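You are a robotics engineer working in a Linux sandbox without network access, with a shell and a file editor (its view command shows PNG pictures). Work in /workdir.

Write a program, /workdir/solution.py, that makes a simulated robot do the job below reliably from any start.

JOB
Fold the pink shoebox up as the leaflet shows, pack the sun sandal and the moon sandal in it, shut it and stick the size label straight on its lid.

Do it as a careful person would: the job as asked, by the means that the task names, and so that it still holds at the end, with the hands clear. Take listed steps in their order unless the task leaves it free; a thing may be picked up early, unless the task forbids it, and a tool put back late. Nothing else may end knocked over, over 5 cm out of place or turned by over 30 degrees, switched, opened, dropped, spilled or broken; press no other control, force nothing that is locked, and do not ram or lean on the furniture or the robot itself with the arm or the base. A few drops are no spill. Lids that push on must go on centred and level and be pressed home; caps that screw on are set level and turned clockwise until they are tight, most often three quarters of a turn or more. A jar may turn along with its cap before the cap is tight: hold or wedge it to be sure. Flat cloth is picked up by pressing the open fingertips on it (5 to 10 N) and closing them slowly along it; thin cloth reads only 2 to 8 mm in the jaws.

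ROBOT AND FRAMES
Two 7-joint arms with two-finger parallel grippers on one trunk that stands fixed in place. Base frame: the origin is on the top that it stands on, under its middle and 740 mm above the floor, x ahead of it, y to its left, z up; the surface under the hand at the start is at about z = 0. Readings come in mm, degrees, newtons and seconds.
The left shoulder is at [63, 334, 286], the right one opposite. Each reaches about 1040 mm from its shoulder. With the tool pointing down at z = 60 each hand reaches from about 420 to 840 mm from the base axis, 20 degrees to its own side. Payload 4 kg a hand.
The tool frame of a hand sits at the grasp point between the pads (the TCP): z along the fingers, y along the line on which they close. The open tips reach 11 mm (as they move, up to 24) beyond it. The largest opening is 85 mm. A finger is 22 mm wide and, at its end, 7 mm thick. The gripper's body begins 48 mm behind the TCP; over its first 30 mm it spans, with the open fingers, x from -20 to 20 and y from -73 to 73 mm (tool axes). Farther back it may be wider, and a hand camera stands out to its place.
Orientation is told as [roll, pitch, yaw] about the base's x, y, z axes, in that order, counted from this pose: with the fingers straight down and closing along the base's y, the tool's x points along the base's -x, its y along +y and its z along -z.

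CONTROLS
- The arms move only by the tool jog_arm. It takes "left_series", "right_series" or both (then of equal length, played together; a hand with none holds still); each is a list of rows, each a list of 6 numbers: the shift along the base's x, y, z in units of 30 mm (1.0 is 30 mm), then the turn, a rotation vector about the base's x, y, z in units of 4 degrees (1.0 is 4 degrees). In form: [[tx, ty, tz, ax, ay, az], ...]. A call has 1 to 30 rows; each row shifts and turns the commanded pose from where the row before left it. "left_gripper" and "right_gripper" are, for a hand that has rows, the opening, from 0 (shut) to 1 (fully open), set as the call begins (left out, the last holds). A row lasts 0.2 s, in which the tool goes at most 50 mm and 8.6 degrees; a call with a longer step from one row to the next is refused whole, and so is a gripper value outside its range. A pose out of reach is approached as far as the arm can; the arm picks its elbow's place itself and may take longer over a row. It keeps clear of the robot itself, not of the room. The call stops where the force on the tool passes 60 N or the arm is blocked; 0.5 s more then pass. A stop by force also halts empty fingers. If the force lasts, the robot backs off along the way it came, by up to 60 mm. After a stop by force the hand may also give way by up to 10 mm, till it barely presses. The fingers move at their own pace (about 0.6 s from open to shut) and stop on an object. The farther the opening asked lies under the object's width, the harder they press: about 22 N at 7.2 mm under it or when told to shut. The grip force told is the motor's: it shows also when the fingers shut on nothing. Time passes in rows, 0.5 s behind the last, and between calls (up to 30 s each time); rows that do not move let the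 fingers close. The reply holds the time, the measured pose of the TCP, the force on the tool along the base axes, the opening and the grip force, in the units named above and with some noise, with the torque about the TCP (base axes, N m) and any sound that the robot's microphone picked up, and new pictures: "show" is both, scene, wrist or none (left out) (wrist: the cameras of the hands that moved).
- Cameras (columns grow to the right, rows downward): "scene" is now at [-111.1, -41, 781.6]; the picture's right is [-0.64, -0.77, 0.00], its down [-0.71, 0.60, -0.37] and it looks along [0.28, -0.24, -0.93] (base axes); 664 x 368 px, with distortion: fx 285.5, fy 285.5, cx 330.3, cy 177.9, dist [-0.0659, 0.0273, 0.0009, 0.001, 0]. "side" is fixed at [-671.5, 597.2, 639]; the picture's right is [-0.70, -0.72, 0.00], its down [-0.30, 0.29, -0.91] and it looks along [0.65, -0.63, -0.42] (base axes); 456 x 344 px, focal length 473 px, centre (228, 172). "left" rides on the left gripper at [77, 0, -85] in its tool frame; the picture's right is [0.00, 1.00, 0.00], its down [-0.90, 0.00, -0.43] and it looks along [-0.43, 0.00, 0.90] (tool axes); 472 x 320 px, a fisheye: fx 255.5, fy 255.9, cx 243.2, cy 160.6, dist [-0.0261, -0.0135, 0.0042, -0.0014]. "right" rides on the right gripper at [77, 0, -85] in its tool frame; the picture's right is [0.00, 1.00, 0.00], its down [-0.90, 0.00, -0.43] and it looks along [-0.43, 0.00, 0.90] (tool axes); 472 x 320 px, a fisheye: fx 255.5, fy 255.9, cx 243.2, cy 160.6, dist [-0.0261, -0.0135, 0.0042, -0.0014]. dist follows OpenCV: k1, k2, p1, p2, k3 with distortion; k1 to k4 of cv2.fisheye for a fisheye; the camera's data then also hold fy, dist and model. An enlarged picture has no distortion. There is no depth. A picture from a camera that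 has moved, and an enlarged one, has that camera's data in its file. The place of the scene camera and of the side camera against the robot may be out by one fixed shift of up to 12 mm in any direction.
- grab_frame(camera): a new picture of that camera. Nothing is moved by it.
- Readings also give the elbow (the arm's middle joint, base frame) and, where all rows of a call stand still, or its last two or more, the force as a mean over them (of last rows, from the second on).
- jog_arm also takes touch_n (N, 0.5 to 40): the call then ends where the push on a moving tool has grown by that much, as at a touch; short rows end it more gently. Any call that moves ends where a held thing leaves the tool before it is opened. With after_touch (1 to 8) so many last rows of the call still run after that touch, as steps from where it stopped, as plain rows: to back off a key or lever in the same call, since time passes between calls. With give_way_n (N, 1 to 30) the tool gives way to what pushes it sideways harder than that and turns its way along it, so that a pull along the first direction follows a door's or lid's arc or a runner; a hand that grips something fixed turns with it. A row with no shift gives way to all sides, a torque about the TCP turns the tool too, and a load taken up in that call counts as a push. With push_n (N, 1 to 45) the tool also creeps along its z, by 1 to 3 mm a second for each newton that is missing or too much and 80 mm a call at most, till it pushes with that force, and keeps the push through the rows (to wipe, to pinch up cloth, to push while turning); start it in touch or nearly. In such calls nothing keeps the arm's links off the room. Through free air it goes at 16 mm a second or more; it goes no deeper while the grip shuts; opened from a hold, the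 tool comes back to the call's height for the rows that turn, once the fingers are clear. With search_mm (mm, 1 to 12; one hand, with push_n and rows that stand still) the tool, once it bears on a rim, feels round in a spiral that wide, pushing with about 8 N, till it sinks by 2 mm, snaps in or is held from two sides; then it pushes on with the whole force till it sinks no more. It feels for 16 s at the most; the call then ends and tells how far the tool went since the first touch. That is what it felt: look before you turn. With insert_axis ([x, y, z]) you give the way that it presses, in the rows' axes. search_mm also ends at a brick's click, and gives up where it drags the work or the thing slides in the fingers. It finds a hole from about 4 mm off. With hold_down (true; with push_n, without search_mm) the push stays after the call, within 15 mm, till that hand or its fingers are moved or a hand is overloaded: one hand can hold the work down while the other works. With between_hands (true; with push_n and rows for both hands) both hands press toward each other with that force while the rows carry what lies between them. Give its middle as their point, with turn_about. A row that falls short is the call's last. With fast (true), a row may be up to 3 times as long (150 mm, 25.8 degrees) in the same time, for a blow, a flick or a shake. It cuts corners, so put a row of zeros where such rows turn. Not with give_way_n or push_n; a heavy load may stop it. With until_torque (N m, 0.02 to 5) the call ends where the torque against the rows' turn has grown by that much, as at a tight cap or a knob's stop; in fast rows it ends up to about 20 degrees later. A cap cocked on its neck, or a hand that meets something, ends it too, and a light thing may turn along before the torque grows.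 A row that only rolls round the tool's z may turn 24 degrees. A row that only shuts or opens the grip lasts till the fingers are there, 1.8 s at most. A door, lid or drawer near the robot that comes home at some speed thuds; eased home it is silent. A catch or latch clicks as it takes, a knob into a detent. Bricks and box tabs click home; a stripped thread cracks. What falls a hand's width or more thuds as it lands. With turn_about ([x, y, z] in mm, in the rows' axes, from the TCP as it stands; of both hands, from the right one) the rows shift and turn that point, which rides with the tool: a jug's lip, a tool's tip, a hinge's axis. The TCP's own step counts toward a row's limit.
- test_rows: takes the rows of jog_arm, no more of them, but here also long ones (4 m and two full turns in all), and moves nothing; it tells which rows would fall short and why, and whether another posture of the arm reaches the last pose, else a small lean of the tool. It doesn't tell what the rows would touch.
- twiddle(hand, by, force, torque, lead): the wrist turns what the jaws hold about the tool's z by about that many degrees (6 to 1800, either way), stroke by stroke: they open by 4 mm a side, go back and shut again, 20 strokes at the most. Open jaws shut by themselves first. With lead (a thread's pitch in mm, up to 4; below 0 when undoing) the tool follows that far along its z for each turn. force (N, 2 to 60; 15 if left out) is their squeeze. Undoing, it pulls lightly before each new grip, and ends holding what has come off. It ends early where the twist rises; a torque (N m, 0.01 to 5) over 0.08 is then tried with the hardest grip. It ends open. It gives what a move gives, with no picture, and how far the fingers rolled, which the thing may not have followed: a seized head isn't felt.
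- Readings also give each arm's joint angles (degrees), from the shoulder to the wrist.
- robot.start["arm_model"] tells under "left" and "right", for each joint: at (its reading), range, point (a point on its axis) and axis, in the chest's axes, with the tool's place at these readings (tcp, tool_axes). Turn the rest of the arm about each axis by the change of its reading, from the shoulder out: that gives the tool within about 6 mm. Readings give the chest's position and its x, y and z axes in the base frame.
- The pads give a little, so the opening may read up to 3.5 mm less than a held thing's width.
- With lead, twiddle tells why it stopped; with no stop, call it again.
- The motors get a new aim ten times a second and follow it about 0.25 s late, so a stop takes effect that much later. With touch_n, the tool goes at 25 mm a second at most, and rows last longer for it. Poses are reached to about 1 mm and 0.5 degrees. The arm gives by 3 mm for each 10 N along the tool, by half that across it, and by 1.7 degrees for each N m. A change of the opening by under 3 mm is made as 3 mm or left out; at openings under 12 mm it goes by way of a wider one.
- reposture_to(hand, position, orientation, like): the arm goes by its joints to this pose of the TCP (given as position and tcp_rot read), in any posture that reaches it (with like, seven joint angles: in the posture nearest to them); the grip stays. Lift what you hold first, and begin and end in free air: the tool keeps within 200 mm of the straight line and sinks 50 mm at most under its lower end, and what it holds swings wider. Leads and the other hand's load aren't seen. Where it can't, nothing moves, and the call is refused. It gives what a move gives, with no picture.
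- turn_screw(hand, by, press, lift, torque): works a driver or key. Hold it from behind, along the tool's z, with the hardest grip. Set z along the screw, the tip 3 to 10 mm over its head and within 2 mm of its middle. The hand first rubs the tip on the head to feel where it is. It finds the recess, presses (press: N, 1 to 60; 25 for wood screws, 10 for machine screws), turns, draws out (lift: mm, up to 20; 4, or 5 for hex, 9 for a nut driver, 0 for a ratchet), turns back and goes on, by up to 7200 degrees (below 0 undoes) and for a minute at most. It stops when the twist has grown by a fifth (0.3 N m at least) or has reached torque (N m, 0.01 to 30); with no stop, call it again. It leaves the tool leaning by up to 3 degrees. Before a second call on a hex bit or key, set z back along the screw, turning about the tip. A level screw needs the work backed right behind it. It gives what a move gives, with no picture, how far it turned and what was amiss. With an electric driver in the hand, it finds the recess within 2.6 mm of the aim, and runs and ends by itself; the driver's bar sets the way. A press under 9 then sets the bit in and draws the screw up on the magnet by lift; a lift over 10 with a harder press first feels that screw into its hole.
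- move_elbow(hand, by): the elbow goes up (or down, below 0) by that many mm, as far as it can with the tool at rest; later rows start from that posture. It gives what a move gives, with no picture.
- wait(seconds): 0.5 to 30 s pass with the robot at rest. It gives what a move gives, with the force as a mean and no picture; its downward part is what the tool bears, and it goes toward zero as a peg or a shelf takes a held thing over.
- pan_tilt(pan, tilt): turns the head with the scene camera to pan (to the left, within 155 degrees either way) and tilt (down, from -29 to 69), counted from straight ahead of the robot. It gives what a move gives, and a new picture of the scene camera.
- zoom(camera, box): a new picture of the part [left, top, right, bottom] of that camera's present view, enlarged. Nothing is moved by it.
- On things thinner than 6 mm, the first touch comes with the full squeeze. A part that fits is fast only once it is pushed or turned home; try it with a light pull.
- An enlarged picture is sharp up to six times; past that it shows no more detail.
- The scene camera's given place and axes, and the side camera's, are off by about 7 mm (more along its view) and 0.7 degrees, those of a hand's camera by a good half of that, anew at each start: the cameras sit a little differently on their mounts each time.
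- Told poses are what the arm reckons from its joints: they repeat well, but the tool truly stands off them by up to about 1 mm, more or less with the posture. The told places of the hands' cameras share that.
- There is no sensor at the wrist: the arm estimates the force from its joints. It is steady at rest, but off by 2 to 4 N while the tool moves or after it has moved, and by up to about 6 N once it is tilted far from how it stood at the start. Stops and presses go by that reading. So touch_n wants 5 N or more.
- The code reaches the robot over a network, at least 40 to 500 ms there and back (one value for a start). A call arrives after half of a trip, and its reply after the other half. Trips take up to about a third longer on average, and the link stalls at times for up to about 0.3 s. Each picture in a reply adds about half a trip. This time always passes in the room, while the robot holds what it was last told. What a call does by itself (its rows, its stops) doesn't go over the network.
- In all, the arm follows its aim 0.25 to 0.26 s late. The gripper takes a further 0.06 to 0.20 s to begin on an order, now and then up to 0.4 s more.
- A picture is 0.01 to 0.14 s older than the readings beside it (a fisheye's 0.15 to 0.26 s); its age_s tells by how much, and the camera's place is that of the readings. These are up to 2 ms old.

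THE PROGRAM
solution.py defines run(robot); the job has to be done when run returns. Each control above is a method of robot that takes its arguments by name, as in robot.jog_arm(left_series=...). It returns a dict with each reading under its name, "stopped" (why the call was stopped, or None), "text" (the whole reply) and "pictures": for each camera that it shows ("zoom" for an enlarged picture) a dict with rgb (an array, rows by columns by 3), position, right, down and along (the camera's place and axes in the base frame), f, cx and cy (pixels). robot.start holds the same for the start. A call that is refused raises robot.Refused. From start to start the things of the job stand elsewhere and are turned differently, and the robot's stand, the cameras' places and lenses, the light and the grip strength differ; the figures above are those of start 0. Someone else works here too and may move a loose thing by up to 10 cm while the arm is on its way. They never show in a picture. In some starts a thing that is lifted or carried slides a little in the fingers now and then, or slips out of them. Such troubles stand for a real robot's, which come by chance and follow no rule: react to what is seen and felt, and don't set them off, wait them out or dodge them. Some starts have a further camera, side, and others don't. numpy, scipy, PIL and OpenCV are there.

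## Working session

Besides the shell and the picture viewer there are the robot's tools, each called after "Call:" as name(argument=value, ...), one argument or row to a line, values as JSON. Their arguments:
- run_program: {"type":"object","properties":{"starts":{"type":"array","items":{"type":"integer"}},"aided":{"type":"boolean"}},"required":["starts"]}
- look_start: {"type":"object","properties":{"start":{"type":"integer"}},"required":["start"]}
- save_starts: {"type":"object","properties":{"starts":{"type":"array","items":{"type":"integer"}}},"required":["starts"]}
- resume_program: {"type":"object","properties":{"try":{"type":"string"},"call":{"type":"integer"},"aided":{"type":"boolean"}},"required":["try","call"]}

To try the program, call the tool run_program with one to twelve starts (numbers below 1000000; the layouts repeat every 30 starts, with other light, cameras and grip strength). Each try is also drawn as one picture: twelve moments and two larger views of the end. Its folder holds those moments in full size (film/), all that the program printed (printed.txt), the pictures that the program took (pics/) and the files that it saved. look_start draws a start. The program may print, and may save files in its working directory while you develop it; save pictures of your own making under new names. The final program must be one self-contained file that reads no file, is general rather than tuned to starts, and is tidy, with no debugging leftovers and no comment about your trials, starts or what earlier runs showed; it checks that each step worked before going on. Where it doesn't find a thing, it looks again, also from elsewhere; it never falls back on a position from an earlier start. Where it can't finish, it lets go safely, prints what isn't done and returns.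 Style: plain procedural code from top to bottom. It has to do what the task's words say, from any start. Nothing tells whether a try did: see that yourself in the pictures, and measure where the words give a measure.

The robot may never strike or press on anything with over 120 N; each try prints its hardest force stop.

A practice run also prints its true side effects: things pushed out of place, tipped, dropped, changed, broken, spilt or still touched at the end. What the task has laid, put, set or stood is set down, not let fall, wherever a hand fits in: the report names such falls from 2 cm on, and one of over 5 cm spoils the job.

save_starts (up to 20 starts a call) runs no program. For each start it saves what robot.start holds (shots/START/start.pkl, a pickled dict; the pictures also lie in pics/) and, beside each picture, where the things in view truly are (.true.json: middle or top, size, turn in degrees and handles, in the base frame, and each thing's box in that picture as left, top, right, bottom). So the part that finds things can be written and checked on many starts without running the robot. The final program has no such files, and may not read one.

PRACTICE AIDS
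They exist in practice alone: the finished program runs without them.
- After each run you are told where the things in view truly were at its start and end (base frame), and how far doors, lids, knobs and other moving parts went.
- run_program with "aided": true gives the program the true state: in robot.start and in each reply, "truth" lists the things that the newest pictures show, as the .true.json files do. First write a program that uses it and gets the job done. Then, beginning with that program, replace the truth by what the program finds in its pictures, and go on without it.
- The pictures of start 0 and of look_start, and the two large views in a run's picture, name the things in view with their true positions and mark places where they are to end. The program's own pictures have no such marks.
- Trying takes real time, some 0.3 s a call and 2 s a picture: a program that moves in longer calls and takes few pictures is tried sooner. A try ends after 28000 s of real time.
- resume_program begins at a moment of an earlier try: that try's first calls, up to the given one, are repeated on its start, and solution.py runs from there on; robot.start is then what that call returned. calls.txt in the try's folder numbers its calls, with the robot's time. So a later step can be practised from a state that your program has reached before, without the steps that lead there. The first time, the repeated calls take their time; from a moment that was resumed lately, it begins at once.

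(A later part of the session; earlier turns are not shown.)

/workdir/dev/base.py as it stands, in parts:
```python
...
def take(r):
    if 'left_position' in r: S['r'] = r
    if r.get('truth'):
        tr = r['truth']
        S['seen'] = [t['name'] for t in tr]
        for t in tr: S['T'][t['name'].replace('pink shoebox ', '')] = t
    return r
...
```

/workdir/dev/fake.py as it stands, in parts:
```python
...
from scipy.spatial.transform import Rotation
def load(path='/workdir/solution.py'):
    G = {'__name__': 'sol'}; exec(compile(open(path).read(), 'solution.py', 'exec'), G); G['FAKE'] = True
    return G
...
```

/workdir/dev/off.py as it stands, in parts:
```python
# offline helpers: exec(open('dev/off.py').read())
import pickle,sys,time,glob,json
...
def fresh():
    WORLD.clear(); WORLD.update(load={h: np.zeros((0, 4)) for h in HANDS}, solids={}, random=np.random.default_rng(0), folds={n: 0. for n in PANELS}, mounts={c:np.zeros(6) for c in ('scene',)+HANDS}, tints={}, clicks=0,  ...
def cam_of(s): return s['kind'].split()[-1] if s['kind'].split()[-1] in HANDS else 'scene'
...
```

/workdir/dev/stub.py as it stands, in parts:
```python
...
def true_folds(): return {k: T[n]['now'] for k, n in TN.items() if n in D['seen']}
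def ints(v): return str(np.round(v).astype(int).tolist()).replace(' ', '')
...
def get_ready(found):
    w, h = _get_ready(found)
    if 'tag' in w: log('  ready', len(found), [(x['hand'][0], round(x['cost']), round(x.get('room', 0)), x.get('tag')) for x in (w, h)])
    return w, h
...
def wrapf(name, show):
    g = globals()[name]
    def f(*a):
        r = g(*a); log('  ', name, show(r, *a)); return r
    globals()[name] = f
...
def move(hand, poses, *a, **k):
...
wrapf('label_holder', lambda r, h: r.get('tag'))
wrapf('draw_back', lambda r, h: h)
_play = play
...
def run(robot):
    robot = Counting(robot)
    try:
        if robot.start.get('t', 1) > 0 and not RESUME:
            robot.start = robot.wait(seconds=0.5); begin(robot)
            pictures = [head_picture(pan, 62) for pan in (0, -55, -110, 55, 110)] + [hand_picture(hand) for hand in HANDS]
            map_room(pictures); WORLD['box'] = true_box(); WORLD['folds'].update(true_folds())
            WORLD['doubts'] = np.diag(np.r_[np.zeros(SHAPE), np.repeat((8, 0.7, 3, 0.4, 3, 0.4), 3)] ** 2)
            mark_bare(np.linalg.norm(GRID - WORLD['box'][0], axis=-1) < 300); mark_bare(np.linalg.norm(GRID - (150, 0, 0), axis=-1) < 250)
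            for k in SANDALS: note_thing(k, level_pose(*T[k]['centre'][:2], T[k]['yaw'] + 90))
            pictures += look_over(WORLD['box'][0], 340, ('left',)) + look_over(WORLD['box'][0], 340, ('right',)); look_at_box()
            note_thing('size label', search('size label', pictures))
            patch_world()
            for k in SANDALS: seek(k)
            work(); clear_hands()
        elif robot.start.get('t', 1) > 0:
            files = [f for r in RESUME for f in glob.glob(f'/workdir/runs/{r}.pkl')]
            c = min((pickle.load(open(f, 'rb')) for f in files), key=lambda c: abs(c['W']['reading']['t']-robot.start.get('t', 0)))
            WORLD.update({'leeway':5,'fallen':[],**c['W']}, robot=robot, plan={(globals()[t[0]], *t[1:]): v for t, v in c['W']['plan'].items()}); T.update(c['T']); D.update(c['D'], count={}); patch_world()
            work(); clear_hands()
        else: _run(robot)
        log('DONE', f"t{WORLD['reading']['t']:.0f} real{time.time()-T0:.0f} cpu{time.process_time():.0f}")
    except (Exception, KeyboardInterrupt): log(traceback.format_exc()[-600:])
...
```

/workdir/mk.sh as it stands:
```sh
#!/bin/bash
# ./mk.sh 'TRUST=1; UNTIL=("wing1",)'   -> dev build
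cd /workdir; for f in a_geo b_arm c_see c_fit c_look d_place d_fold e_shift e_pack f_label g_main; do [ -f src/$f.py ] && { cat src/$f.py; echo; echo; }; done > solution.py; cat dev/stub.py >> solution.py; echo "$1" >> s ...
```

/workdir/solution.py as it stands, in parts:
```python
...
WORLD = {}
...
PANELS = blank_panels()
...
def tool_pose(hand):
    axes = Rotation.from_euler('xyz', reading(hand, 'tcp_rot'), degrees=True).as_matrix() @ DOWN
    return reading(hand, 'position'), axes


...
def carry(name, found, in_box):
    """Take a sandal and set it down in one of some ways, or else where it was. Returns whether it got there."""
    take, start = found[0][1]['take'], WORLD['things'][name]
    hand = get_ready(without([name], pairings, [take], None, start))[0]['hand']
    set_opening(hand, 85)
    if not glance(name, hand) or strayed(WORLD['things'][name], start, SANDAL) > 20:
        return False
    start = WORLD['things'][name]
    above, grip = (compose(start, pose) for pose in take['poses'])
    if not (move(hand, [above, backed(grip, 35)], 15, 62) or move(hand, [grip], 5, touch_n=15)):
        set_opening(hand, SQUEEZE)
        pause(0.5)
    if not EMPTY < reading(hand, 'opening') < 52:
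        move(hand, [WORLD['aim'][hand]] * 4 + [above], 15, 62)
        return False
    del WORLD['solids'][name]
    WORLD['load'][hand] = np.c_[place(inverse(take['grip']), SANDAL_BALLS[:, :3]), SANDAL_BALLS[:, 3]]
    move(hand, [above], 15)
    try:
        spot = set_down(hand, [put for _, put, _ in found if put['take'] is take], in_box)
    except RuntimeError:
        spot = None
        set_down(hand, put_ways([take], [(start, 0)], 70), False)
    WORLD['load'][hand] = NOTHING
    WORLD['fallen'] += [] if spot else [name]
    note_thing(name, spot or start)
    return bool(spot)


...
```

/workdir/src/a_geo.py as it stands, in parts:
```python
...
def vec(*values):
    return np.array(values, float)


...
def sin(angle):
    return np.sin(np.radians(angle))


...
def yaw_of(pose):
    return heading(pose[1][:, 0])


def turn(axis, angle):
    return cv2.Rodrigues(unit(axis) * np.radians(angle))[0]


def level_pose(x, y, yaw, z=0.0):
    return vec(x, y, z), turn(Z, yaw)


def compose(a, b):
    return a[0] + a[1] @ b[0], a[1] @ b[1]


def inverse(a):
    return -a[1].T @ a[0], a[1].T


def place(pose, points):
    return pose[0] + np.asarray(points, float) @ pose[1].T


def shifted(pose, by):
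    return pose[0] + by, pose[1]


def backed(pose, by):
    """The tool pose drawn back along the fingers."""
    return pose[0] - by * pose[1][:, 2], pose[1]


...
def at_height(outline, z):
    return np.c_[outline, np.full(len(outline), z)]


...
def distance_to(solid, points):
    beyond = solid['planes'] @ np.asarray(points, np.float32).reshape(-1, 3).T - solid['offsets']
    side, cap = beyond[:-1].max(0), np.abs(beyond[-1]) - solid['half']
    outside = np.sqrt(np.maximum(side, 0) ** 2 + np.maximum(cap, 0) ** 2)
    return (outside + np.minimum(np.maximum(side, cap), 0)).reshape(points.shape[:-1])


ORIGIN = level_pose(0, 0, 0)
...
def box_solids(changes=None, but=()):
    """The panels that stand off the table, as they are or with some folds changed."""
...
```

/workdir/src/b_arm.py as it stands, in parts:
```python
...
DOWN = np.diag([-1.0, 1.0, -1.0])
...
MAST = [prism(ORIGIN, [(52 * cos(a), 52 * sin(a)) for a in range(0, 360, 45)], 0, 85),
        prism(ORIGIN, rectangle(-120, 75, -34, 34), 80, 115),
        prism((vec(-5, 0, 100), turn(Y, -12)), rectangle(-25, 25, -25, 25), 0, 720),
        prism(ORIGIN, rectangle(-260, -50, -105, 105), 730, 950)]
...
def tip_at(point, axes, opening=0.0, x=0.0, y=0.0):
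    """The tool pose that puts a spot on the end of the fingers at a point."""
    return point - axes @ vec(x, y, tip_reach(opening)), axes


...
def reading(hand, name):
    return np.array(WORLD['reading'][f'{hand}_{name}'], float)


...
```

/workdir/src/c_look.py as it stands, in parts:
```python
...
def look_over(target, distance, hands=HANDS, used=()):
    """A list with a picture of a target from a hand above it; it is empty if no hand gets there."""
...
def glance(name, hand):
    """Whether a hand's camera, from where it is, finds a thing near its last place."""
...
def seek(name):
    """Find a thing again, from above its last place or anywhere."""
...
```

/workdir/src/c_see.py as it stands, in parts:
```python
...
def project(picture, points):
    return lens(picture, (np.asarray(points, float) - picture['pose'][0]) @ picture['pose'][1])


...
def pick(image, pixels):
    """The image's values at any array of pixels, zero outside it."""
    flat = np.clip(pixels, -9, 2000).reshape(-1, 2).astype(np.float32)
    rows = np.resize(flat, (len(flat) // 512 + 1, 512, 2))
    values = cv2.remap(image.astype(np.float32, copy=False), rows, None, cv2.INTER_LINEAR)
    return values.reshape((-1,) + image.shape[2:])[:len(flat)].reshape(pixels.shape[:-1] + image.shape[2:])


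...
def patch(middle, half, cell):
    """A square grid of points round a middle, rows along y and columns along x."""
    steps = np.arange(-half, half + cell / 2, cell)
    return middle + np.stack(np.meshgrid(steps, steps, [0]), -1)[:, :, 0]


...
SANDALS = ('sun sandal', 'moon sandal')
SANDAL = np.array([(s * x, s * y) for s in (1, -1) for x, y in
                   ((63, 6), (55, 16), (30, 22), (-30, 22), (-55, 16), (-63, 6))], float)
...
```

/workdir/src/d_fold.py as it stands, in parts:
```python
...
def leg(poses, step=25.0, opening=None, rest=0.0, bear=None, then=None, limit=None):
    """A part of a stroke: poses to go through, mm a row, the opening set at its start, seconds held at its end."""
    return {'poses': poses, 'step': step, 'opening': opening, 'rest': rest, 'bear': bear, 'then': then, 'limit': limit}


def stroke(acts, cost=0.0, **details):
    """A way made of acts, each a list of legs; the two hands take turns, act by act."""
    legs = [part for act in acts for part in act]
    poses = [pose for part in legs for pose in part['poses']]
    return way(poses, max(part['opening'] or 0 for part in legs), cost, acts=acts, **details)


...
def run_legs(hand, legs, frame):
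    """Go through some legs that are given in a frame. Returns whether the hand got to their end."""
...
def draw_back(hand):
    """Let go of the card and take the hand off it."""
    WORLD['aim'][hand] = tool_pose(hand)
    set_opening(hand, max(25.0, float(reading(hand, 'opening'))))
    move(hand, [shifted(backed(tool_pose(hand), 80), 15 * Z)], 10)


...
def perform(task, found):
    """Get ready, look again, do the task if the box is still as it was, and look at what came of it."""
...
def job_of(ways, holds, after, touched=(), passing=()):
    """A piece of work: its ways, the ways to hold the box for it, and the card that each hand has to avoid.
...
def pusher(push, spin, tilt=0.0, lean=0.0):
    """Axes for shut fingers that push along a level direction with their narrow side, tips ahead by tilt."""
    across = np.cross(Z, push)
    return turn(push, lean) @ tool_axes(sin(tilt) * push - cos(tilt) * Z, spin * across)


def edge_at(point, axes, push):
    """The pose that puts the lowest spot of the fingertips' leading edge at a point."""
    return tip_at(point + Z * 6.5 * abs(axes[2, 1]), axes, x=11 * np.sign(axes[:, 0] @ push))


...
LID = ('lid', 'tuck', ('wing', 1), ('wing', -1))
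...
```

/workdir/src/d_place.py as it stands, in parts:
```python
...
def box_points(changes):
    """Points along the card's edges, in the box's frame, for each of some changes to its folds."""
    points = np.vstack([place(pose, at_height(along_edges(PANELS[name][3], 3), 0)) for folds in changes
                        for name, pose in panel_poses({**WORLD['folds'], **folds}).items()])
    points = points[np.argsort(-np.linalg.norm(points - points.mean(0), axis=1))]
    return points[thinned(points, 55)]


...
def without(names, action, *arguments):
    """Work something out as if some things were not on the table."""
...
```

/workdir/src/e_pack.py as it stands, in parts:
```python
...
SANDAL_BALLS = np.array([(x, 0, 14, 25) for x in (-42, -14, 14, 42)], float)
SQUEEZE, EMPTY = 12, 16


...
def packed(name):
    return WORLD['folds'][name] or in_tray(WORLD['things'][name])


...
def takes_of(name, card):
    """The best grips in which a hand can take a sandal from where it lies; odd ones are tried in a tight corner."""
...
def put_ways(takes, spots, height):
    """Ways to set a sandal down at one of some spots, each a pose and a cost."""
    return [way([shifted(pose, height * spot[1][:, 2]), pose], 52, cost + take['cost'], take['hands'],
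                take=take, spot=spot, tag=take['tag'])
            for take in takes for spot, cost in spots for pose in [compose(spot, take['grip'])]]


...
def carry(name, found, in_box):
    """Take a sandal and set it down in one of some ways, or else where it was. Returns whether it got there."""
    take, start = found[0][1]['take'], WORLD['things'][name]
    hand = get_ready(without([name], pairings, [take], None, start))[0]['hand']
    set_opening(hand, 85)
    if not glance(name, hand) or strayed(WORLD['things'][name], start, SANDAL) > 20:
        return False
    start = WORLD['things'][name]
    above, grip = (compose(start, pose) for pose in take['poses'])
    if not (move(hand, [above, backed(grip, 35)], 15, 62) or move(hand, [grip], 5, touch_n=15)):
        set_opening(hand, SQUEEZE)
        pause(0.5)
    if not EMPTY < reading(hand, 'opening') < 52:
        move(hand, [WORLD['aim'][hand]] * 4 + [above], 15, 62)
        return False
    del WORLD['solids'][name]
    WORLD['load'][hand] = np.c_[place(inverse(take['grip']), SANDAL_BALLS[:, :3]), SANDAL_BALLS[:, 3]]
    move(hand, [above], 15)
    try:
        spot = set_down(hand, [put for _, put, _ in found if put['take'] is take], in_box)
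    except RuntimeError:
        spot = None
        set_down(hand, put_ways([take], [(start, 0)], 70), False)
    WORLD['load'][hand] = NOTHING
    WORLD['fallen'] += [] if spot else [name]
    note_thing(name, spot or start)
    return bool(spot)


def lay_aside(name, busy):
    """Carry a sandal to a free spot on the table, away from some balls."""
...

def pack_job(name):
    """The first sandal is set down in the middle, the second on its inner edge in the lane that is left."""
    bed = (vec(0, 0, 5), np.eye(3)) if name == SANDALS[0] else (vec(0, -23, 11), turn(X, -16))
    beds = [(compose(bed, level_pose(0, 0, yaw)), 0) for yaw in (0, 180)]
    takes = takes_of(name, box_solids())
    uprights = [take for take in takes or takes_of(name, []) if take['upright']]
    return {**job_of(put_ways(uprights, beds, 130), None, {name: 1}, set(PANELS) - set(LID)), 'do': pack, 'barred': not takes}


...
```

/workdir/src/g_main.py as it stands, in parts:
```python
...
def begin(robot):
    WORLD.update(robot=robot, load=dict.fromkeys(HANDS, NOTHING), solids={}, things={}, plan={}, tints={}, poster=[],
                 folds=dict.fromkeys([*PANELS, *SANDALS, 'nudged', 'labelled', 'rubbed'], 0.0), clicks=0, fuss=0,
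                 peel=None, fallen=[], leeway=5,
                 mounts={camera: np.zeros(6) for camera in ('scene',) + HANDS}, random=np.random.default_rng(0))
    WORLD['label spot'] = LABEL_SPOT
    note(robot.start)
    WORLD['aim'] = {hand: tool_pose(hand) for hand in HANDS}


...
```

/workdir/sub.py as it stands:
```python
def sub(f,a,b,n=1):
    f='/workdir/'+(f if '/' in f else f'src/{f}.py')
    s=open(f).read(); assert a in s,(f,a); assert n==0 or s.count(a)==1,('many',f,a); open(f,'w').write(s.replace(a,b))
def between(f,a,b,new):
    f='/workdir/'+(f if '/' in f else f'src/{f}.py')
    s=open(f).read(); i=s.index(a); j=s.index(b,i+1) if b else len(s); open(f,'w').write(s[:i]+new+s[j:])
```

```bash
cd /workdir; cut -c1-200 runs/083_start168/log.txt | head -90
```

```text
   REJECT0.07_1 [330,-291,-83]  front=89 back=89 lid=-60 tuck=41 be+=90 o+=90 r+=95 i+=84 fe-=90 be-=90 o-=90 r-=89 i-=91 | err [ 0.  0. -0.] be+-90 o+-90 i+-84
   look2 [330,-291,-83]   | err [-1.5 -2.7 -0.5] be+-90 o+-90 i+-84
   guess size label [635,-460,-9] ('true', '[634,-456,75,-13,0]') False
   find3 size label [631,-456,-13] ('true', '[634,-456,75,-13,0]') False
   find4 sun sandal [367,-109,26] ('true', '[367,-113,23,218,97]') ('inbox', '[-171,59,23]')
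   find5 moon sandal [316,204,136] ('true', '[324,202,14,-46,0]') ('inbox', '[-489,52,14]')
== earfr1 #33 t920 real1196 cpu10
   plan_spots [[415,-460,-81],[279,-332,-51],[366,-422,-27]]
  ready 13 [('r', 17, 92, 1), ('l', 0, 0, None)]
   look6 [330,-291,-83]  fe+=90 | err [-0.5 -2.5 -0.4] fe+-90 be+-90 o+-90 i+-84
   look7 [416,-462,-81]   | err [-1.  -1.4 -0.7] fe+-90 be+-90 o+-90 i+-84
   slide_box (True, '[[327,-290,-84],[415,-460,-81]]')
  ready 6 [('r', 2, 35, (-1, 0)), ('l', 9, 36, ((-125, 0), 0, -28, 0))]
   look8 [416,-462,-81]   | err [-1.4 -3.4 -0.4] fe+-90 be+-90 o+-90 i+-84
   REJECT0.10_9 [419,-437,-89]   | err [24.  -7.   7.1] be+-90 o+-90 i+-85
   REJECT0.10_10 [419,-437,-89]   | err [24.  -7.   7.1] be+-90 o+-90 i+-85
   REJECT0.11_11 [419,-437,-89]   | err [24.  -7.   7.1] be+-90 o+-90 i+-85
PRINT Trying again: the box cannot be made out.
   find12 sun sandal [363,-119,26] ('true', '[367,-113,23,218,97]') ('inbox', '[-351,5,23]')
   find13 moon sandal [322,202,134] ('true', '[324,202,14,-46,0]') ('inbox', '[-669,7,14]')
   find14 size label [633,-456,-12] ('true', '[634,-456,75,-13,0]') False
   look15 [419,-437,-89]   | err [-2.  -1.9 -0.1] be+-90 i+-85
== earfr1 #90 t1028 real1376 cpu28
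  ready 6 [('r', 4, 37, (-1, 0)), ('l', 12, 38, ((-125, 0), 0, -28, 0))]
   look16 [419,-437,-89]   | err [-1.2 -2.8 -0.1] fe+-90 be+-90 o+-90 i+-85
   REJECT0.10_17 [424,-413,-96]   | err [23.6 -5.3  7.4] be+-90 o+-90 i+-85
   REJECT0.12_18 [424,-413,-96]   | err [23.6 -5.3  7.4] be+-90 o+-90 i+-85
   REJECT0.11_19 [424,-413,-96]   | err [23.6 -5.3  7.4] be+-90 o+-90 i+-85
PRINT Trying again: the box cannot be made out.
   find20 sun sandal [363,-115,26] ('true', '[367,-113,23,218,97]') ('inbox', '[-324,-43,23]')
   find21 moon sandal [320,204,136] ('true', '[324,202,14,-46,0]') ('inbox', '[-639,-80,14]')
   find22 size label [633,-456,-12] ('true', '[634,-456,75,-13,0]') False
   REJECT0.08_23 [424,-413,-96]   | err [23.6 -5.3  7.4] fe+-90 be+-90 o+-90 i+-85
   REJECT0.12_24 [424,-413,-96]   | err [23.6 -5.3  7.4] fe+-90 be+-90 o+-90 i+-85
   REJECT0.11_25 [424,-413,-96]   | err [23.6 -5.3  7.4] fe+-90 be+-90 o+-90 i+-85
PRINT Trying again: the box cannot be made out.
   find26 sun sandal [363,-119,26] ('true', '[367,-113,23,218,97]') ('inbox', '[-324,-43,23]')
   find27 moon sandal [322,204,136] ('true', '[324,202,14,-46,0]') ('inbox', '[-639,-80,14]')
   find28 size label [633,-456,-12] ('true', '[634,-456,75,-13,0]') False
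   REJECT0.08_29 [424,-413,-96]   | err [23.6 -5.3  7.4] fe+-90 be+-90 o+-90 i+-85
   REJECT0.12_30 [424,-413,-96]   | err [23.6 -5.3  7.4] fe+-90 be+-90 o+-90 i+-85
   REJECT0.11_31 [424,-413,-96]   | err [23.6 -5.3  7.4] fe+-90 be+-90 o+-90 i+-85
PRINT Trying again: the box cannot be made out.
   find32 sun sandal [369,-113,26] ('true', '[367,-113,23,218,97]') ('inbox', '[-324,-43,23]')
   find33 moon sandal [326,202,136] ('true', '[324,202,14,-46,0]') ('inbox', '[-639,-80,14]')
   find34 size label [633,-456,-12] ('true', '[634,-456,75,-13,0]') False
   REJECT0.08_35 [424,-413,-96]   | err [23.6 -5.3  7.4] fe+-90 be+-90 o+-90 i+-85
   REJECT0.12_36 [424,-413,-96]   | err [23.6 -5.3  7.4] fe+-90 be+-90 o+-90 i+-85
   REJECT0.09_37 [424,-413,-96]   | err [23.6 -5.3  7.4] fe+-90 be+-90 o+-90 i+-85
PRINT Trying again: the box cannot be made out.
   find38 sun sandal [365,-119,32] ('true', '[367,-113,23,218,97]') ('inbox', '[-324,-43,23]')
   find39 moon sandal [326,204,136] ('true', '[324,202,14,-46,0]') ('inbox', '[-639,-80,14]')
   find40 size label [633,-458,-12] ('true', '[634,-456,75,-13,0]') False
   REJECT0.08_41 [424,-413,-96]   | err [23.6 -5.3  7.4] be+-90 o+-90 i+-85
   REJECT0.07_42 [424,-413,-96]   | err [23.6 -5.3  7.4] fe+-90 be+-90 o+-90 i+-85
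   REJECT0.12_43 [424,-413,-96]   | err [23.6 -5.3  7.4] fe+-90 be+-90 o+-90 i+-85
PRINT Trying again: the box cannot be made out.
   find44 sun sandal [371,-113,26] ('true', '[367,-113,23,218,97]') ('inbox', '[-324,-43,23]')
   find45 moon sandal [326,202,136] ('true', '[324,202,14,-46,0]') ('inbox', '[-639,-80,14]')
   find46 size label [635,-456,-12] ('true', '[634,-456,75,-13,0]') False
   REJECT0.08_47 [424,-413,-96]   | err [23.6 -5.3  7.4] fe+-90 be+-90 o+-90 i+-85
   REJECT0.12_48 [424,-413,-96]   | err [23.6 -5.3  7.4] fe+-90 be+-90 o+-90 i+-85
   REJECT0.09_49 [424,-413,-96]   | err [23.6 -5.3  7.4] fe+-90 be+-90 o+-90 i+-85
PRINT Trying again: the box cannot be made out.
   find50 sun sandal [365,-119,32] ('true', '[367,-113,23,218,97]') ('inbox', '[-324,-43,23]')
   find51 moon sandal [326,202,136] ('true', '[324,202,14,-46,0]') ('inbox', '[-639,-80,14]')
   find52 size label [633,-456,-12] ('true', '[634,-456,75,-13,0]') False
   REJECT0.08_53 [424,-413,-96]   | err [23.6 -5.3  7.4] be+-90 o+-90 i+-85
   REJECT0.10_54 [424,-413,-96]   | err [23.6 -5.3  7.4] fe+-90 be+-90 o+-90 i+-85
   REJECT0.12_55 [424,-413,-96]   | err [23.6 -5.3  7.4] fe+-90 be+-90 o+-90 i+-85
PRINT Trying again: the box cannot be made out.
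Traceback (most recent call last):
  File "solution.py", line 2703, in run
    work(); clear_hands()
    ~~~~^^
  File "solution.py", line 2511, in work
    raise RuntimeError('a step does not come off, however often it is tried')
RuntimeError: a step does not come off, however often it is tried
```

```bash
cd /workdir && python3 - <<'E'
exec(open('sub.py').read())
sub('dev/stub.py',"WORLD['folds'].update(true_folds())\n            WORLD['doubts']","WORLD['folds'].update({k: 90. for k in PANELS if k[0] != 'wing' and k != 'base'}, lid=-58, tuck=42); WORLD['folds'].update(true_folds())\n            WORLD['doubts']")
E
./mk.sh 'TRUST=2; MOST=4; PATIENCE=2500; UNTIL=("wing1","earfr1","earba1")
def patch_world(): WORLD["fallen"].append("sun sandal")'; grep -n "k != 'base'" solution.py | cut -c1-120
```

```text
2695:            map_room(pictures); WORLD['box'] = true_box(); WORLD['folds'].update({k: 90. for k in PANELS if k[0] !=
```

Call:
resume_program(
  try="082_start168",
  call=423,
  aided=true,
)

```text
start 168: the program ran to its end; ended at 1164 s after 164 calls; force stops 0; side effects: none; picture: runs/084_start168/film.png
truly, at the start (base frame, mm): pink shoebox middle [309.0, -377.0, 1.0], turned -57.0 degrees; sun sandal middle [133.0, -79.0, 14.0], turned -15.0 degrees; pink shoebox inside top [312.0, -375.0, 2.0], turned -57.0 degrees; moon sandal middle [326.0, -89.0, 14.0], turned 117.0 degrees; size label middle [634.0, -456.0, 75.0], turned -13.0 degrees; leaflet middle [645.0, -117.0, 133.0], turned -42.0 degrees; pink shoebox right outer wall middle [375.0, -480.0, 1.0], turned to -0.0 degrees (shut 90.0, open 0.0); pink shoebox right wall top middle [395.0, -510.0, 1.0], turned to 0.0 degrees (shut 90.0, open 0.0); pink shoebox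 right inner wall middle [414.0, -540.0, 1.0], turned to 0.0 degrees (shut 90.0, open 0.0); pink shoebox right back ear middle [448.0, -421.0, 1.0], turned to 0.0 degrees (shut 90.0, open 0.0); pink shoebox right front ear middle [292.0, -522.0, 1.0], turned to -0.0 degrees (shut 90.0, open 0.0); pink shoebox tuck flap middle [541.0, -227.0, 1.0], turned to -0.0 degrees (shut 90.0, open 0.0); pink shoebox left lid wing middle [410.0, -186.0, 1.0], turned to 0.0 degrees (shut 90.0, open 0.0); pink shoebox back wall middle [388.0, -326.0, 1.0], turned to -0.0 degrees (shut 90.0, open 0.0); pink shoebox front wall middle [230.0, -428.0, 1.0], turned to 0.0 degrees (shut 90.0, open 0.0); pink shoebox right lid wing middle [524.0, -364.0, 1.0], turned to 0.0 degrees (shut 90.0, open 0.0)
truly, at the end (base frame, mm): pink shoebox middle [316.0, -294.0, 1.0], turned -82.0 degrees; sun sandal middle [333.0, -294.0, 25.0], turned 15.0 degrees; pink shoebox inside top [320.0, -294.0, 2.0], turned -82.0 degrees; moon sandal middle [325.0, 200.0, 14.0], turned -137.0 degrees; size label middle [634.0, -456.0, 75.0], turned -13.0 degrees; pink shoebox left lid wing middle [414.0, -174.0, 99.0], turned to -1.2 degrees (shut 90.0, open 0.0); pink shoebox tuck flap middle [487.0, -271.0, 157.0], turned to 41.4 degrees (shut 90.0, open 0.0); leaflet middle [646.0, -116.0, 133.0], turned -43.0 degrees; pink shoebox left wall top middle [304.0, -209.0, 69.0], turned to 88.7 degrees (shut 90.0, open 0.0); pink shoebox lid middle [427.0, -279.0, 99.0], turned to -59.1 degrees (shut 90.0, open 0.0); orange t-shirt middle [-105.0, 183.0, 26.0], its own corners (two of the hem, then the upper outer ends) [[-87.0, 190.0, 1.0], [-153.0, 207.0, 1.0], [-194.0, 218.0, 5.0], [-7.0, 179.0, 1.0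]], the middle of its top edge [-187.0, 264.0, 1.0], 24% lying open; pink shoebox left outer wall middle [304.0, -207.0, 35.0], turned to 89.6 degrees (shut 90.0, open 0.0); pink shoebox left inner wall middle [305.0, -212.0, 36.0], turned to 90.7 degrees (shut 90.0, open 0.0); pink shoebox left front ear middle [271.0, -214.0, 34.0], turned to 89.5 degrees (shut 90.0, open 0.0)
truly, parts that move: pink shoebox right outer wall turns from 90 (shut) to 0 (open) degrees: -0 at the start, -0 to 89.6 on the way, 89.6 at the end; pink shoebox right wall top turns from 90 (shut) to 0 (open) degrees: 0 at the start, 0 to 95 on the way, 94.9 at the end; pink shoebox right inner wall turns from 90 (shut) to 0 (open) degrees: 0 at the start, 0 to 84.5 on the way, 84.5 at the end; pink shoebox right back ear turns from 90 (shut) to 0 (open) degrees: 0 at the start, 0 to 89.5 on the way, 89.5 at the end; pink shoebox right front ear turns from 90 (shut) to 0 (open) degrees: -0 at the start, -0 to 89.5 on the way, 89.5 at the end; pink shoebox tuck flap turns from 90 (shut) to 0 (open) degrees: -0 at the start, -0 to 41.4 on the way, 41.4 at the end; pink shoebox left lid wing turns from 90 (shut) to 0 (open) degrees: 0 at the start, -1.2 to 0 on the way, -1.2 at the end; pink shoebox back wall turns from 90 (shut) to 0 (open) degrees: -0 at the start, -0 to 89.2 on the way, 89.2 at the end
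```

```bash
cd /workdir; cut -c1-200 $(ls -d runs/*_start168 | tail -1)/log.txt | head -60
```

```text
   look1 [330,-291,-83]  front=89 back=89 lid=-60 tuck=41 be+=90 o+=90 r+=95 i+=84 o-=90 r-=89 i-=91 | err [-0.8 -3.3 -0.1] r+-5 i++6
   guess size label [635,-460,-9] ('true', '[634,-456,75,-13,0]') False
   find2 size label [633,-456,-13] ('true', '[634,-456,75,-13,0]') False
   find3 sun sandal [369,-109,26] ('true', '[367,-113,23,218,97]') ('inbox', '[-172,61,23]')
   find4 moon sandal [318,204,136] ('true', '[324,202,14,-46,0]') ('inbox', '[-489,56,14]')
== packsu #29 t914 real65 cpu11
   plan_spots [[327,-291,-83],[368,-427,-43]]
  ready 6 [('l', 54, 14, (180, -15, 0, 0)), ('r', 0, 0, None)]
   find5 sun sandal [365,-111,30] ('true', '[367,-113,23,218,97]') ('inbox', '[-172,61,23]')
  ready 6 [('l', 60, 68, (180, -15, 0, 0)), ('r', 0, 0, None)]
   look6 [330,-291,-83]  fe+=90 fe-=90 | err [2.  1.4 0.2] r+-5 i++6
== nudge #46 t954 real109 cpu20
  ready 6 [('l', 11, 27, (180, 0)), ('r', 0, 0, None)]
   look7 [330,-291,-83]  be-=90 | err [ 2.8  1.7 -0. ] r+-5 i++6
   look8 [316,-291,-82]   | err [3.  2.9 0.1] r+-5 i++6
   find9 sun sandal [330,-289,96] ('true', '[334,-291,25,104,97]') ('inbox', '[-1,15,25]')
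== packmo #61 t971 real132 cpu22
  ready 5 [('l', 16, 49, (0, -15, 0, 0)), ('r', 0, 0, None)]
   find10 moon sandal [328,200,136] ('true', '[324,202,14,-46,0]') ('inbox', '[-491,70,14]')
  ready 6 [('l', 43, 59, (0, -15, 0, 0)), ('r', 0, 0, None)]
   look11 [316,-291,-82]   | err [1.6 0.6 0.1] r+-5 i++6
   STOP #77 stopped in row 12 (left hand): the force on the tool changed by as much as was asked; the commanded pose now l
  ready 5 [('l', 15, 46, (0, -15, 0, 0)), ('r', 0, 0, None)]
   STOP #82 stopped in row 10 (left hand): the force on the tool changed by as much as was asked; the commanded pose now l
   find12 moon sandal [326,202,136] ('true', '[326,203,14,-46,0]') ('inbox', '[-490,74,14]')
== packmo #86 t1024 real185 cpu25
  ready 9 [('r', 14, 46, (0, 0, 0, 0)), ('l', 9, 0, None)]
   find13 moon sandal [324,202,136] ('true', '[326,203,14,-46,0]') ('inbox', '[-490,74,14]')
  ready 6 [('r', 37, 60, (0, 0, 0, 0)), ('l', 0, 0, None)]
   look14 [316,-294,-82]   | err [ 1.5 -0.8 -0.2] r+-5 i++6
   STOP #104 stopped in row 10 (right hand): the force on the tool changed by as much as was asked; the commanded pose now 
  ready 9 [('r', 12, 47, (0, 0, 0, 0)), ('l', 0, 0, None)]
   find15 moon sandal [324,202,134] ('true', '[326,202,14,-47,0]') ('inbox', '[-492,78,14]')
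== packmo #113 t1078 real263 cpu29
  ready 9 [('r', 1, 47, (0, 0, 0, 0)), ('l', 0, 0, None)]
   find16 moon sandal [324,200,136] ('true', '[326,202,14,-47,0]') ('inbox', '[-492,78,14]')
  ready 6 [('r', 32, 60, (0, 0, 0, 0)), ('l', 0, 0, None)]
   look17 [316,-294,-82]   | err [ 1.2 -0.9 -0.2] r+-5 i++6
   STOP #129 stopped in row 10 (right hand): the force on the tool changed by as much as was asked; the commanded pose now 
  ready 9 [('r', 5, 49, (0, 0, 0, 0)), ('l', 0, 0, None)]
   find18 moon sandal [324,200,134] ('true', '[325,200,14,-47,0]') ('inbox', '[-489,77,14]')
== packmo #139 t1121 real329 cpu31
  ready 9 [('r', 1, 49, (0, 0, 0, 0)), ('l', 0, 0, None)]
   find19 moon sandal [324,200,134] ('true', '[325,200,14,-47,0]') ('inbox', '[-489,77,14]')
  ready 6 [('r', 32, 60, (0, 0, 0, 0)), ('l', 0, 0, None)]
   look20 [316,-294,-82]   | err [ 1.3 -0.8 -0.2] r+-5 i++6
   STOP #154 stopped in row 10 (right hand): the force on the tool changed by as much as was asked; the commanded pose now 
  ready 9 [('r', 5, 49, (0, 0, 0, 0)), ('l', 0, 0, None)]
   find21 moon sandal [324,200,134] ('true', '[325,200,14,-47,0]') ('inbox', '[-490,77,14]')
== packmo #164 t1164 real398 cpu34
Traceback (most recent call last):
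  File "solution.py", line 2703, in run
    work(); clear_hands()
    ~~~~^^
  File "solution.py", line 2517, in work
    jobs[0]['do'](jobs[0]['task'], jobs[0]['ways'] and settle_box(jobs[0]['task'], jobs))
                                                       ~~~~~~~~~~^^^^^^^^^^^^^^^^^^^^^^^
  File "solution.py", line 2659, in settle_box
    if k > MOST or nm(task) in UNTIL: raise KeyboardInterrupt('dev stop')
                                      ^^^^^^^^^^^^^^^^^^^^^^^^^^^^^^^^^^^
```

```bash
cd /workdir && python3 - <<'E'
exec(open('sub.py').read())
f='e_pack'
sub(f,"SQUEEZE, EMPTY = 12, 16\n","SQUEEZE, EMPTY, ON_SIDE = 12, 16, 33\n")
sub(f,"""    if not EMPTY < reading(hand, 'opening') < 52:
        move(hand, [WORLD['aim'][hand]] * 4 + [above], 15, 62)
        return False
""","""    width = reading(hand, 'opening')
    if not (ON_SIDE if in_box else EMPTY) < width < 52:
        move(hand, [WORLD['aim'][hand]] * 4 + [above], 15, 62)
        if EMPTY < width <= ON_SIDE:
            stand_up(name)
        return False
""")
between(f,"def pack_job(name):",None,'''def take_from_box(name):
    lay_aside(name, (place(WORLD['box'], box_points([{}])) * (1, 1, 0), 30))


def tip_over(name, frame):
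    """Sweep shut fingers along a frame's y, so high that they meet only a sandal on its side. Returns whether a hand could."""
    ways = []
    for spin, tilt, lean in itertools.product((1, -1), (0, 12, -12), (0, 15, -15, 30, -30)):
        first, last = (edge_at(point, pusher(Y, spin, tilt, lean), Y) for point in (vec(0, -30, 29), vec(0, 28, 41)))
        legs = [leg([backed(first, 100), backed(first, 30)], 15, opening=0), leg([first, last], 5, limit=15)]
        ways.append(stroke([legs + [leg([backed(last, 90)])]], (abs(tilt) + abs(lean)) / 3, tag=(spin, tilt, lean)))
    found = without([name], pairings, ways, None, frame)
    if found:
        work, _ = get_ready(found)
        if not run_legs(work['hand'], work['acts'][0], frame):
            draw_back(work['hand'])
    return bool(found)


def stand_up(name):
    """Tip a sandal that lies on its side onto its sole, or else carry it to where there is room for that."""
    pose, grid = WORLD['things'][name], patch(35 * Z, 34, 2)
    for picture in look_over(pose[0], 230):
        pixels = project(picture, place(pose, grid))
        sole, upper = (np.average(grid[..., 1], weights=1 + pick(picture[colour] * picture['light'] ** 2, pixels))
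                       for colour in ('tan', 'red'))
        pose = compose(pose, level_pose(0, upper, 180 * (sole < upper)))
    landing = place(pose, at_height(SANDAL + (0, 36), 14))
    room = min(without([name], free_space, landing, MAST + box_solids()).min(), -distance_to(WORLD['table'], landing).max())
    if room < 5 or not tip_over(name, pose):
        take_from_box(name)


def pack_job(name):
    """The first sandal is set down in the middle, the second on its inner edge in the lane that is left."""
    bed = (vec(0, 0, 5), np.eye(3)) if name == SANDALS[0] else compose(WORLD['lanes'], (vec(0, -23, 11), turn(X, -16)))
    beds = [(compose(bed, level_pose(0, 0, yaw)), 0) for yaw in (0, 180)]
    takes = takes_of(name, box_solids())
    uprights = [take for take in takes or takes_of(name, []) if take['upright']]
    return {**job_of(put_ways(uprights, beds, 130), None, {name: 1}, set(PANELS) - set(LID)), 'do': pack, 'barred': not takes}


def pack(task, found):
    """Carry a sandal into the box, or first to where a hand can take it from straight above.
    If the first one comes to lie toward the front wall, the two change lanes."""
    name = task[1]
    if not found:
        take_from_box(name)
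    elif not carry(name, found, True):
        seek(name)
    WORLD['folds'][name] = packed(name)
    if name == SANDALS[0] and packed(name) and place(inverse(WORLD['box']), WORLD['things'][name][0])[1] < -8:
        WORLD['lanes'] = level_pose(0, 0, 180)


def nudge_job():
    """The fingers spread between a long wall and the first sandal, which moves it over to the other long wall."""
    ways = []
    for spin, tilt in itertools.product((0, 180), (0, 12, -12, 24, -24)):
        axes = turn(X, -17) @ turn(Y, tilt) @ turn(Z, spin) @ DOWN
        shut = compose(WORLD['lanes'], tip_at(vec(0, -43, 14 + 11 * sin(abs(tilt))), axes))
        legs = [leg([backed(shut, 110), backed(shut, 40)], 15, opening=0), leg([shut], 5, limit=15)]
        legs += [leg([shut], opening=opening) for opening in (20, 34, 45, 20)] + [leg([backed(shut, 110)])]
        ways.append(stroke([legs], abs(tilt) / 3, tag=(spin, tilt)))
    return {**job_of(ways, None, {'nudged': 1}, set(PANELS) - set(LID)), 'do': nudge}


def nudge(task, found):
    perform(task, found)
    glance(SANDALS[0], found[0][1]['hand'])
    if SANDALS[0] in WORLD['fallen']:
        tip_over(SANDALS[0], compose(WORLD['box'], shifted(WORLD['lanes'], 3 * Z)))
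''')
s=open('src/e_pack.py').read().replace('take_from_box','lay_in_the_open'); open('src/e_pack.py','w').write(s)
sub(f,"""    WORLD['fallen'] += [] if spot else [name]
""","""    if not spot:
        WORLD['fallen'].add(name)
    elif in_box:
        WORLD['fallen'].discard(name)
""")
sub('g_main',"fallen=[], leeway=5,","fallen=set(), lanes=ORIGIN, leeway=5,")
sub('dev/off.py',"fallen=[])","fallen=set(), lanes=ORIGIN)")
sub('dev/off.py',"'fallen':[],","'fallen':set(),'lanes':ORIGIN,")
sub('dev/stub.py',"'fallen':[],","'fallen':set(),'lanes':ORIGIN,")
sub('dev/stub.py',"wrapf('draw_back'","wrapf('tip_over', lambda r, n, f: (r, ints([*f[0], yaw_of(f)])))\nwrapf('carry', lambda r, *a: r)\nwrapf('draw_back'")
E
./mk.sh 'TRUST=2; MOST=5; PATIENCE=2500; UNTIL=("wing1","earfr1","earba1")
def patch_world(): WORLD["fallen"].add("sun sandal")'
```

```text
(no output)
```

Call:
resume_program(
  try="082_start168",
  call=423,
  aided=true,
)

```text
start 168: the program ran to its end; ended at 1124 s after 123 calls; force stops 0; side effects: none; picture: runs/085_start168/film.png
truly, at the start (base frame, mm): pink shoebox middle [309.0, -377.0, 1.0], turned -57.0 degrees; sun sandal middle [133.0, -79.0, 14.0], turned -15.0 degrees; pink shoebox inside top [312.0, -375.0, 2.0], turned -57.0 degrees; moon sandal middle [326.0, -89.0, 14.0], turned 117.0 degrees; size label middle [634.0, -456.0, 75.0], turned -13.0 degrees; leaflet middle [645.0, -117.0, 133.0], turned -42.0 degrees; pink shoebox right outer wall middle [375.0, -480.0, 1.0], turned to -0.0 degrees (shut 90.0, open 0.0); pink shoebox right wall top middle [395.0, -510.0, 1.0], turned to 0.0 degrees (shut 90.0, open 0.0); pink shoebox right inner wall middle [414.0, -540.0, 1.0], turned to 0.0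 degrees (shut 90.0, open 0.0); pink shoebox right back ear middle [448.0, -421.0, 1.0], turned to 0.0 degrees (shut 90.0, open 0.0); pink shoebox right front ear middle [292.0, -522.0, 1.0], turned to -0.0 degrees (shut 90.0, open 0.0); pink shoebox tuck flap middle [541.0, -227.0, 1.0], turned to -0.0 degrees (shut 90.0, open 0.0); pink shoebox left lid wing middle [410.0, -186.0, 1.0], turned to 0.0 degrees (shut 90.0, open 0.0); pink shoebox back wall middle [388.0, -326.0, 1.0], turned to -0.0 degrees (shut 90.0, open 0.0); pink shoebox front wall middle [230.0, -428.0, 1.0], turned to 0.0 degrees (shut 90.0, open 0.0); pink shoebox right lid wing middle [524.0, -364.0, 1.0], turned to 0.0 degrees (shut 90.0, open 0.0)
truly, at the end (base frame, mm): pink shoebox middle [318.0, -295.0, 1.0], turned -84.0 degrees; sun sandal middle [353.0, -298.0, 16.0], turned -177.0 degrees; pink shoebox inside top [322.0, -295.0, 2.0], turned -84.0 degrees; moon sandal middle [293.0, -299.0, 16.0], turned 3.0 degrees; size label middle [634.0, -456.0, 75.0], turned -13.0 degrees; pink shoebox lid middle [429.0, -284.0, 99.0], turned to -58.2 degrees (shut 90.0, open 0.0); pink shoebox left wall top middle [310.0, -210.0, 69.0], turned to 88.7 degrees (shut 90.0, open 0.0); pink shoebox right wall top middle [327.0, -381.0, 69.0], turned to 94.9 degrees (shut 90.0, open 0.0); pink shoebox back wall middle [378.0, -289.0, 35.0], turned to 89.3 degrees (shut 90.0, open 0.0); pink shoebox left lid wing middle [420.0, -179.0, 100.0], turned to -1.2 degrees (shut 90.0, open 0.0); pink shoebox left inner wall middle [310.0, -212.0, 36.0], turned to 90.7 degrees (shut 90.0, open 0.0); pink shoebox tuck flap middle [488.0, -279.0, 159.0], turned to 41.4 degrees (shut 90.0, open 0.0); pink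 shoebox front wall middle [258.0, -301.0, 35.0], turned to 88.9 degrees (shut 90.0, open 0.0); pink shoebox left outer wall middle [309.0, -207.0, 35.0], turned to 89.6 degrees (shut 90.0, open 0.0); pink shoebox right inner wall middle [326.0, -378.0, 35.0], turned to 84.5 degrees (shut 90.0, open 0.0); pink shoebox right lid wing middle [441.0, -390.0, 100.0], turned to -1.2 degrees (shut 90.0, open 0.0)
truly, parts that move: pink shoebox right outer wall turns from 90 (shut) to 0 (open) degrees: -0 at the start, -0 to 89.6 on the way, 89.6 at the end; pink shoebox right wall top turns from 90 (shut) to 0 (open) degrees: 0 at the start, 0 to 95 on the way, 94.9 at the end; pink shoebox right inner wall turns from 90 (shut) to 0 (open) degrees: 0 at the start, 0 to 84.5 on the way, 84.5 at the end; pink shoebox right back ear turns from 90 (shut) to 0 (open) degrees: 0 at the start, 0 to 89.5 on the way, 89.5 at the end; pink shoebox right front ear turns from 90 (shut) to 0 (open) degrees: -0 at the start, -0 to 89.5 on the way, 89.5 at the end; pink shoebox tuck flap turns from 90 (shut) to 0 (open) degrees: -0 at the start, -0 to 41.4 on the way, 41.4 at the end; pink shoebox left lid wing turns from 90 (shut) to 0 (open) degrees: 0 at the start, -1.2 to 0 on the way, -1.2 at the end; pink shoebox back wall turns from 90 (shut) to 0 (open) degrees: -0 at the start, -0 to 89.4 on the way, 89.3 at the end
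```

```bash
cd /workdir; cut -c1-200 $(ls -d runs/*_start168 | tail -1)/log.txt | head -70
```

```text
   look1 [330,-291,-83]  front=89 back=89 lid=-60 tuck=41 be+=90 o+=90 r+=95 i+=84 o-=90 r-=89 i-=91 | err [-0.9 -3.3 -0. ] r+-5 i++6
   guess size label [635,-460,-9] ('true', '[634,-456,75,-13,0]') False
   find2 size label [633,-456,-13] ('true', '[634,-456,75,-13,0]') False
   find3 sun sandal [369,-109,26] ('true', '[367,-113,23,218,97]') ('inbox', '[-171,61,23]')
   find4 moon sandal [316,206,136] ('true', '[324,202,14,-46,0]') ('inbox', '[-489,57,14]')
== packsu #32 t930 real70 cpu10
   plan_spots [[327,-291,-83],[311,-187,-131]]
  ready 6 [('l', 45, 23, (0, -30, 0, 0)), ('r', 0, 0, None)]
   find5 sun sandal [371,-123,26] ('true', '[367,-113,23,218,97]') ('inbox', '[-171,61,23]')
   STOP #38 stopped in row 8 (left hand): the force on the tool changed by as much as was asked; the commanded pose now li
   carry False
   find6 sun sandal [373,-115,26] ('true', '[367,-113,23,218,97]') ('inbox', '[-171,61,23]')
  ready 7 [('l', 51, 17, (0, -30, 0, 0)), ('r', 0, 0, None)]
   find7 sun sandal [371,-121,26] ('true', '[367,-113,23,218,97]') ('inbox', '[-171,61,23]')
  ready 6 [('l', 36, 35, (0, -30, 0, 0)), ('r', 0, 0, None)]
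   carry True
   find8 sun sandal [168,-58,44] ('true', '[164,-67,23,54,97]') ('inbox', '[-241,-135,23]')
  ready 6 [('l', 14, 48, (0, 15, 0, 0)), ('r', 0, 0, None)]
   find9 sun sandal [168,-70,44] ('true', '[164,-67,23,54,97]') ('inbox', '[-241,-135,23]')
  ready 6 [('l', 3, 47, (1, 0, 0)), ('r', 0, 0, None)]
   tip_over (True, '[175,-77,0,44]')
   carry False
   find10 sun sandal [148,-36,40] ('true', '[139,-41,14,221,0]') ('inbox', '[-270,-156,14]')
== packsu #74 t1036 real158 cpu24
  ready 6 [('l', 11, 37, (180, 15, 0, 0)), ('r', 0, 0, None)]
   find11 sun sandal [142,-32,38] ('true', '[139,-41,14,221,0]') ('inbox', '[-270,-156,14]')
  ready 6 [('l', 43, 68, (180, 15, 0, 0)), ('r', 0, 0, None)]
   look12 [331,-293,-84]  fe+=90 fe-=90 | err [-2.9 -4.1  0.2] r+-5 i++6
   carry True
== nudge #90 t1065 real184 cpu26
  ready 6 [('l', 13, 27, (180, 0)), ('r', 0, 0, None)]
   look13 [328,-293,-83]   | err [0.7 1.6 0.3] r+-5 i++6
   look14 [315,-296,-84]  be-=90 | err [1.1 0.9 0.1] r+-5 i++6
   find15 sun sandal [349,-299,94] ('true', '[345,-299,16,-87,0]') ('inbox', '[5,29,16]')
== packmo #105 t1086 real205 cpu29
  ready 5 [('l', 16, 49, (0, -15, 0, 0)), ('r', 0, 0, None)]
   find16 moon sandal [326,200,136] ('true', '[324,202,14,-46,0]') ('inbox', '[-496,58,14]')
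  ready 6 [('l', 43, 59, (0, -15, 0, 0)), ('r', 0, 0, None)]
   look17 [315,-296,-84]   | err [ 0.2 -0.6  0. ] r+-5 i++6
   carry True
== wing1 #123 t1124 real238 cpu31
Traceback (most recent call last):
  File "solution.py", line 2750, in run
    work(); clear_hands()
    ~~~~^^
  File "solution.py", line 2562, in work
    jobs[0]['do'](jobs[0]['task'], jobs[0]['ways'] and settle_box(jobs[0]['task'], jobs))
                                                       ~~~~~~~~~~^^^^^^^^^^^^^^^^^^^^^^^
  File "solution.py", line 2704, in settle_box
    if k > MOST or nm(task) in UNTIL: raise KeyboardInterrupt('dev stop')
                                      ^^^^^^^^^^^^^^^^^^^^^^^^^^^^^^^^^^^
KeyboardInterrupt: dev stop
```

```bash
cd /workdir && python3 - <<'E'
exec(open('sub.py').read())
sub('e_pack',"""    if not (move(hand, [above, backed(grip, 35)], 15, 62) or move(hand, [grip], 5, touch_n=15)):
        set_opening""","""    if not move(hand, [above, backed(grip, 45)], 15, 62):
        move(hand, [grip], 5, touch_n=15)
    if np.linalg.norm(tool_pose(hand)[0] - grip[0]) < 8:
        set_opening""")
E
./mk.sh 'TRUST=2; MOST=5; PATIENCE=2500; UNTIL=("wing1","earfr1","earba1")
def patch_world(): WORLD["fallen"].add("sun sandal")'
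python3 - <<'E'
s=open('/workdir/solution.py').read()
for a,b in (("180 * (sole < upper)","180 * (sole > upper)"),("bed = (vec(0, 0, 5), np.eye(3)) if","bed = (vec(0, -20, 11), turn(X, -14)) if")):
    assert s.count(a)==1; s=s.replace(a,b)
open('/workdir/solution.py','w').write(s)
E
```

```text
(no output)
```

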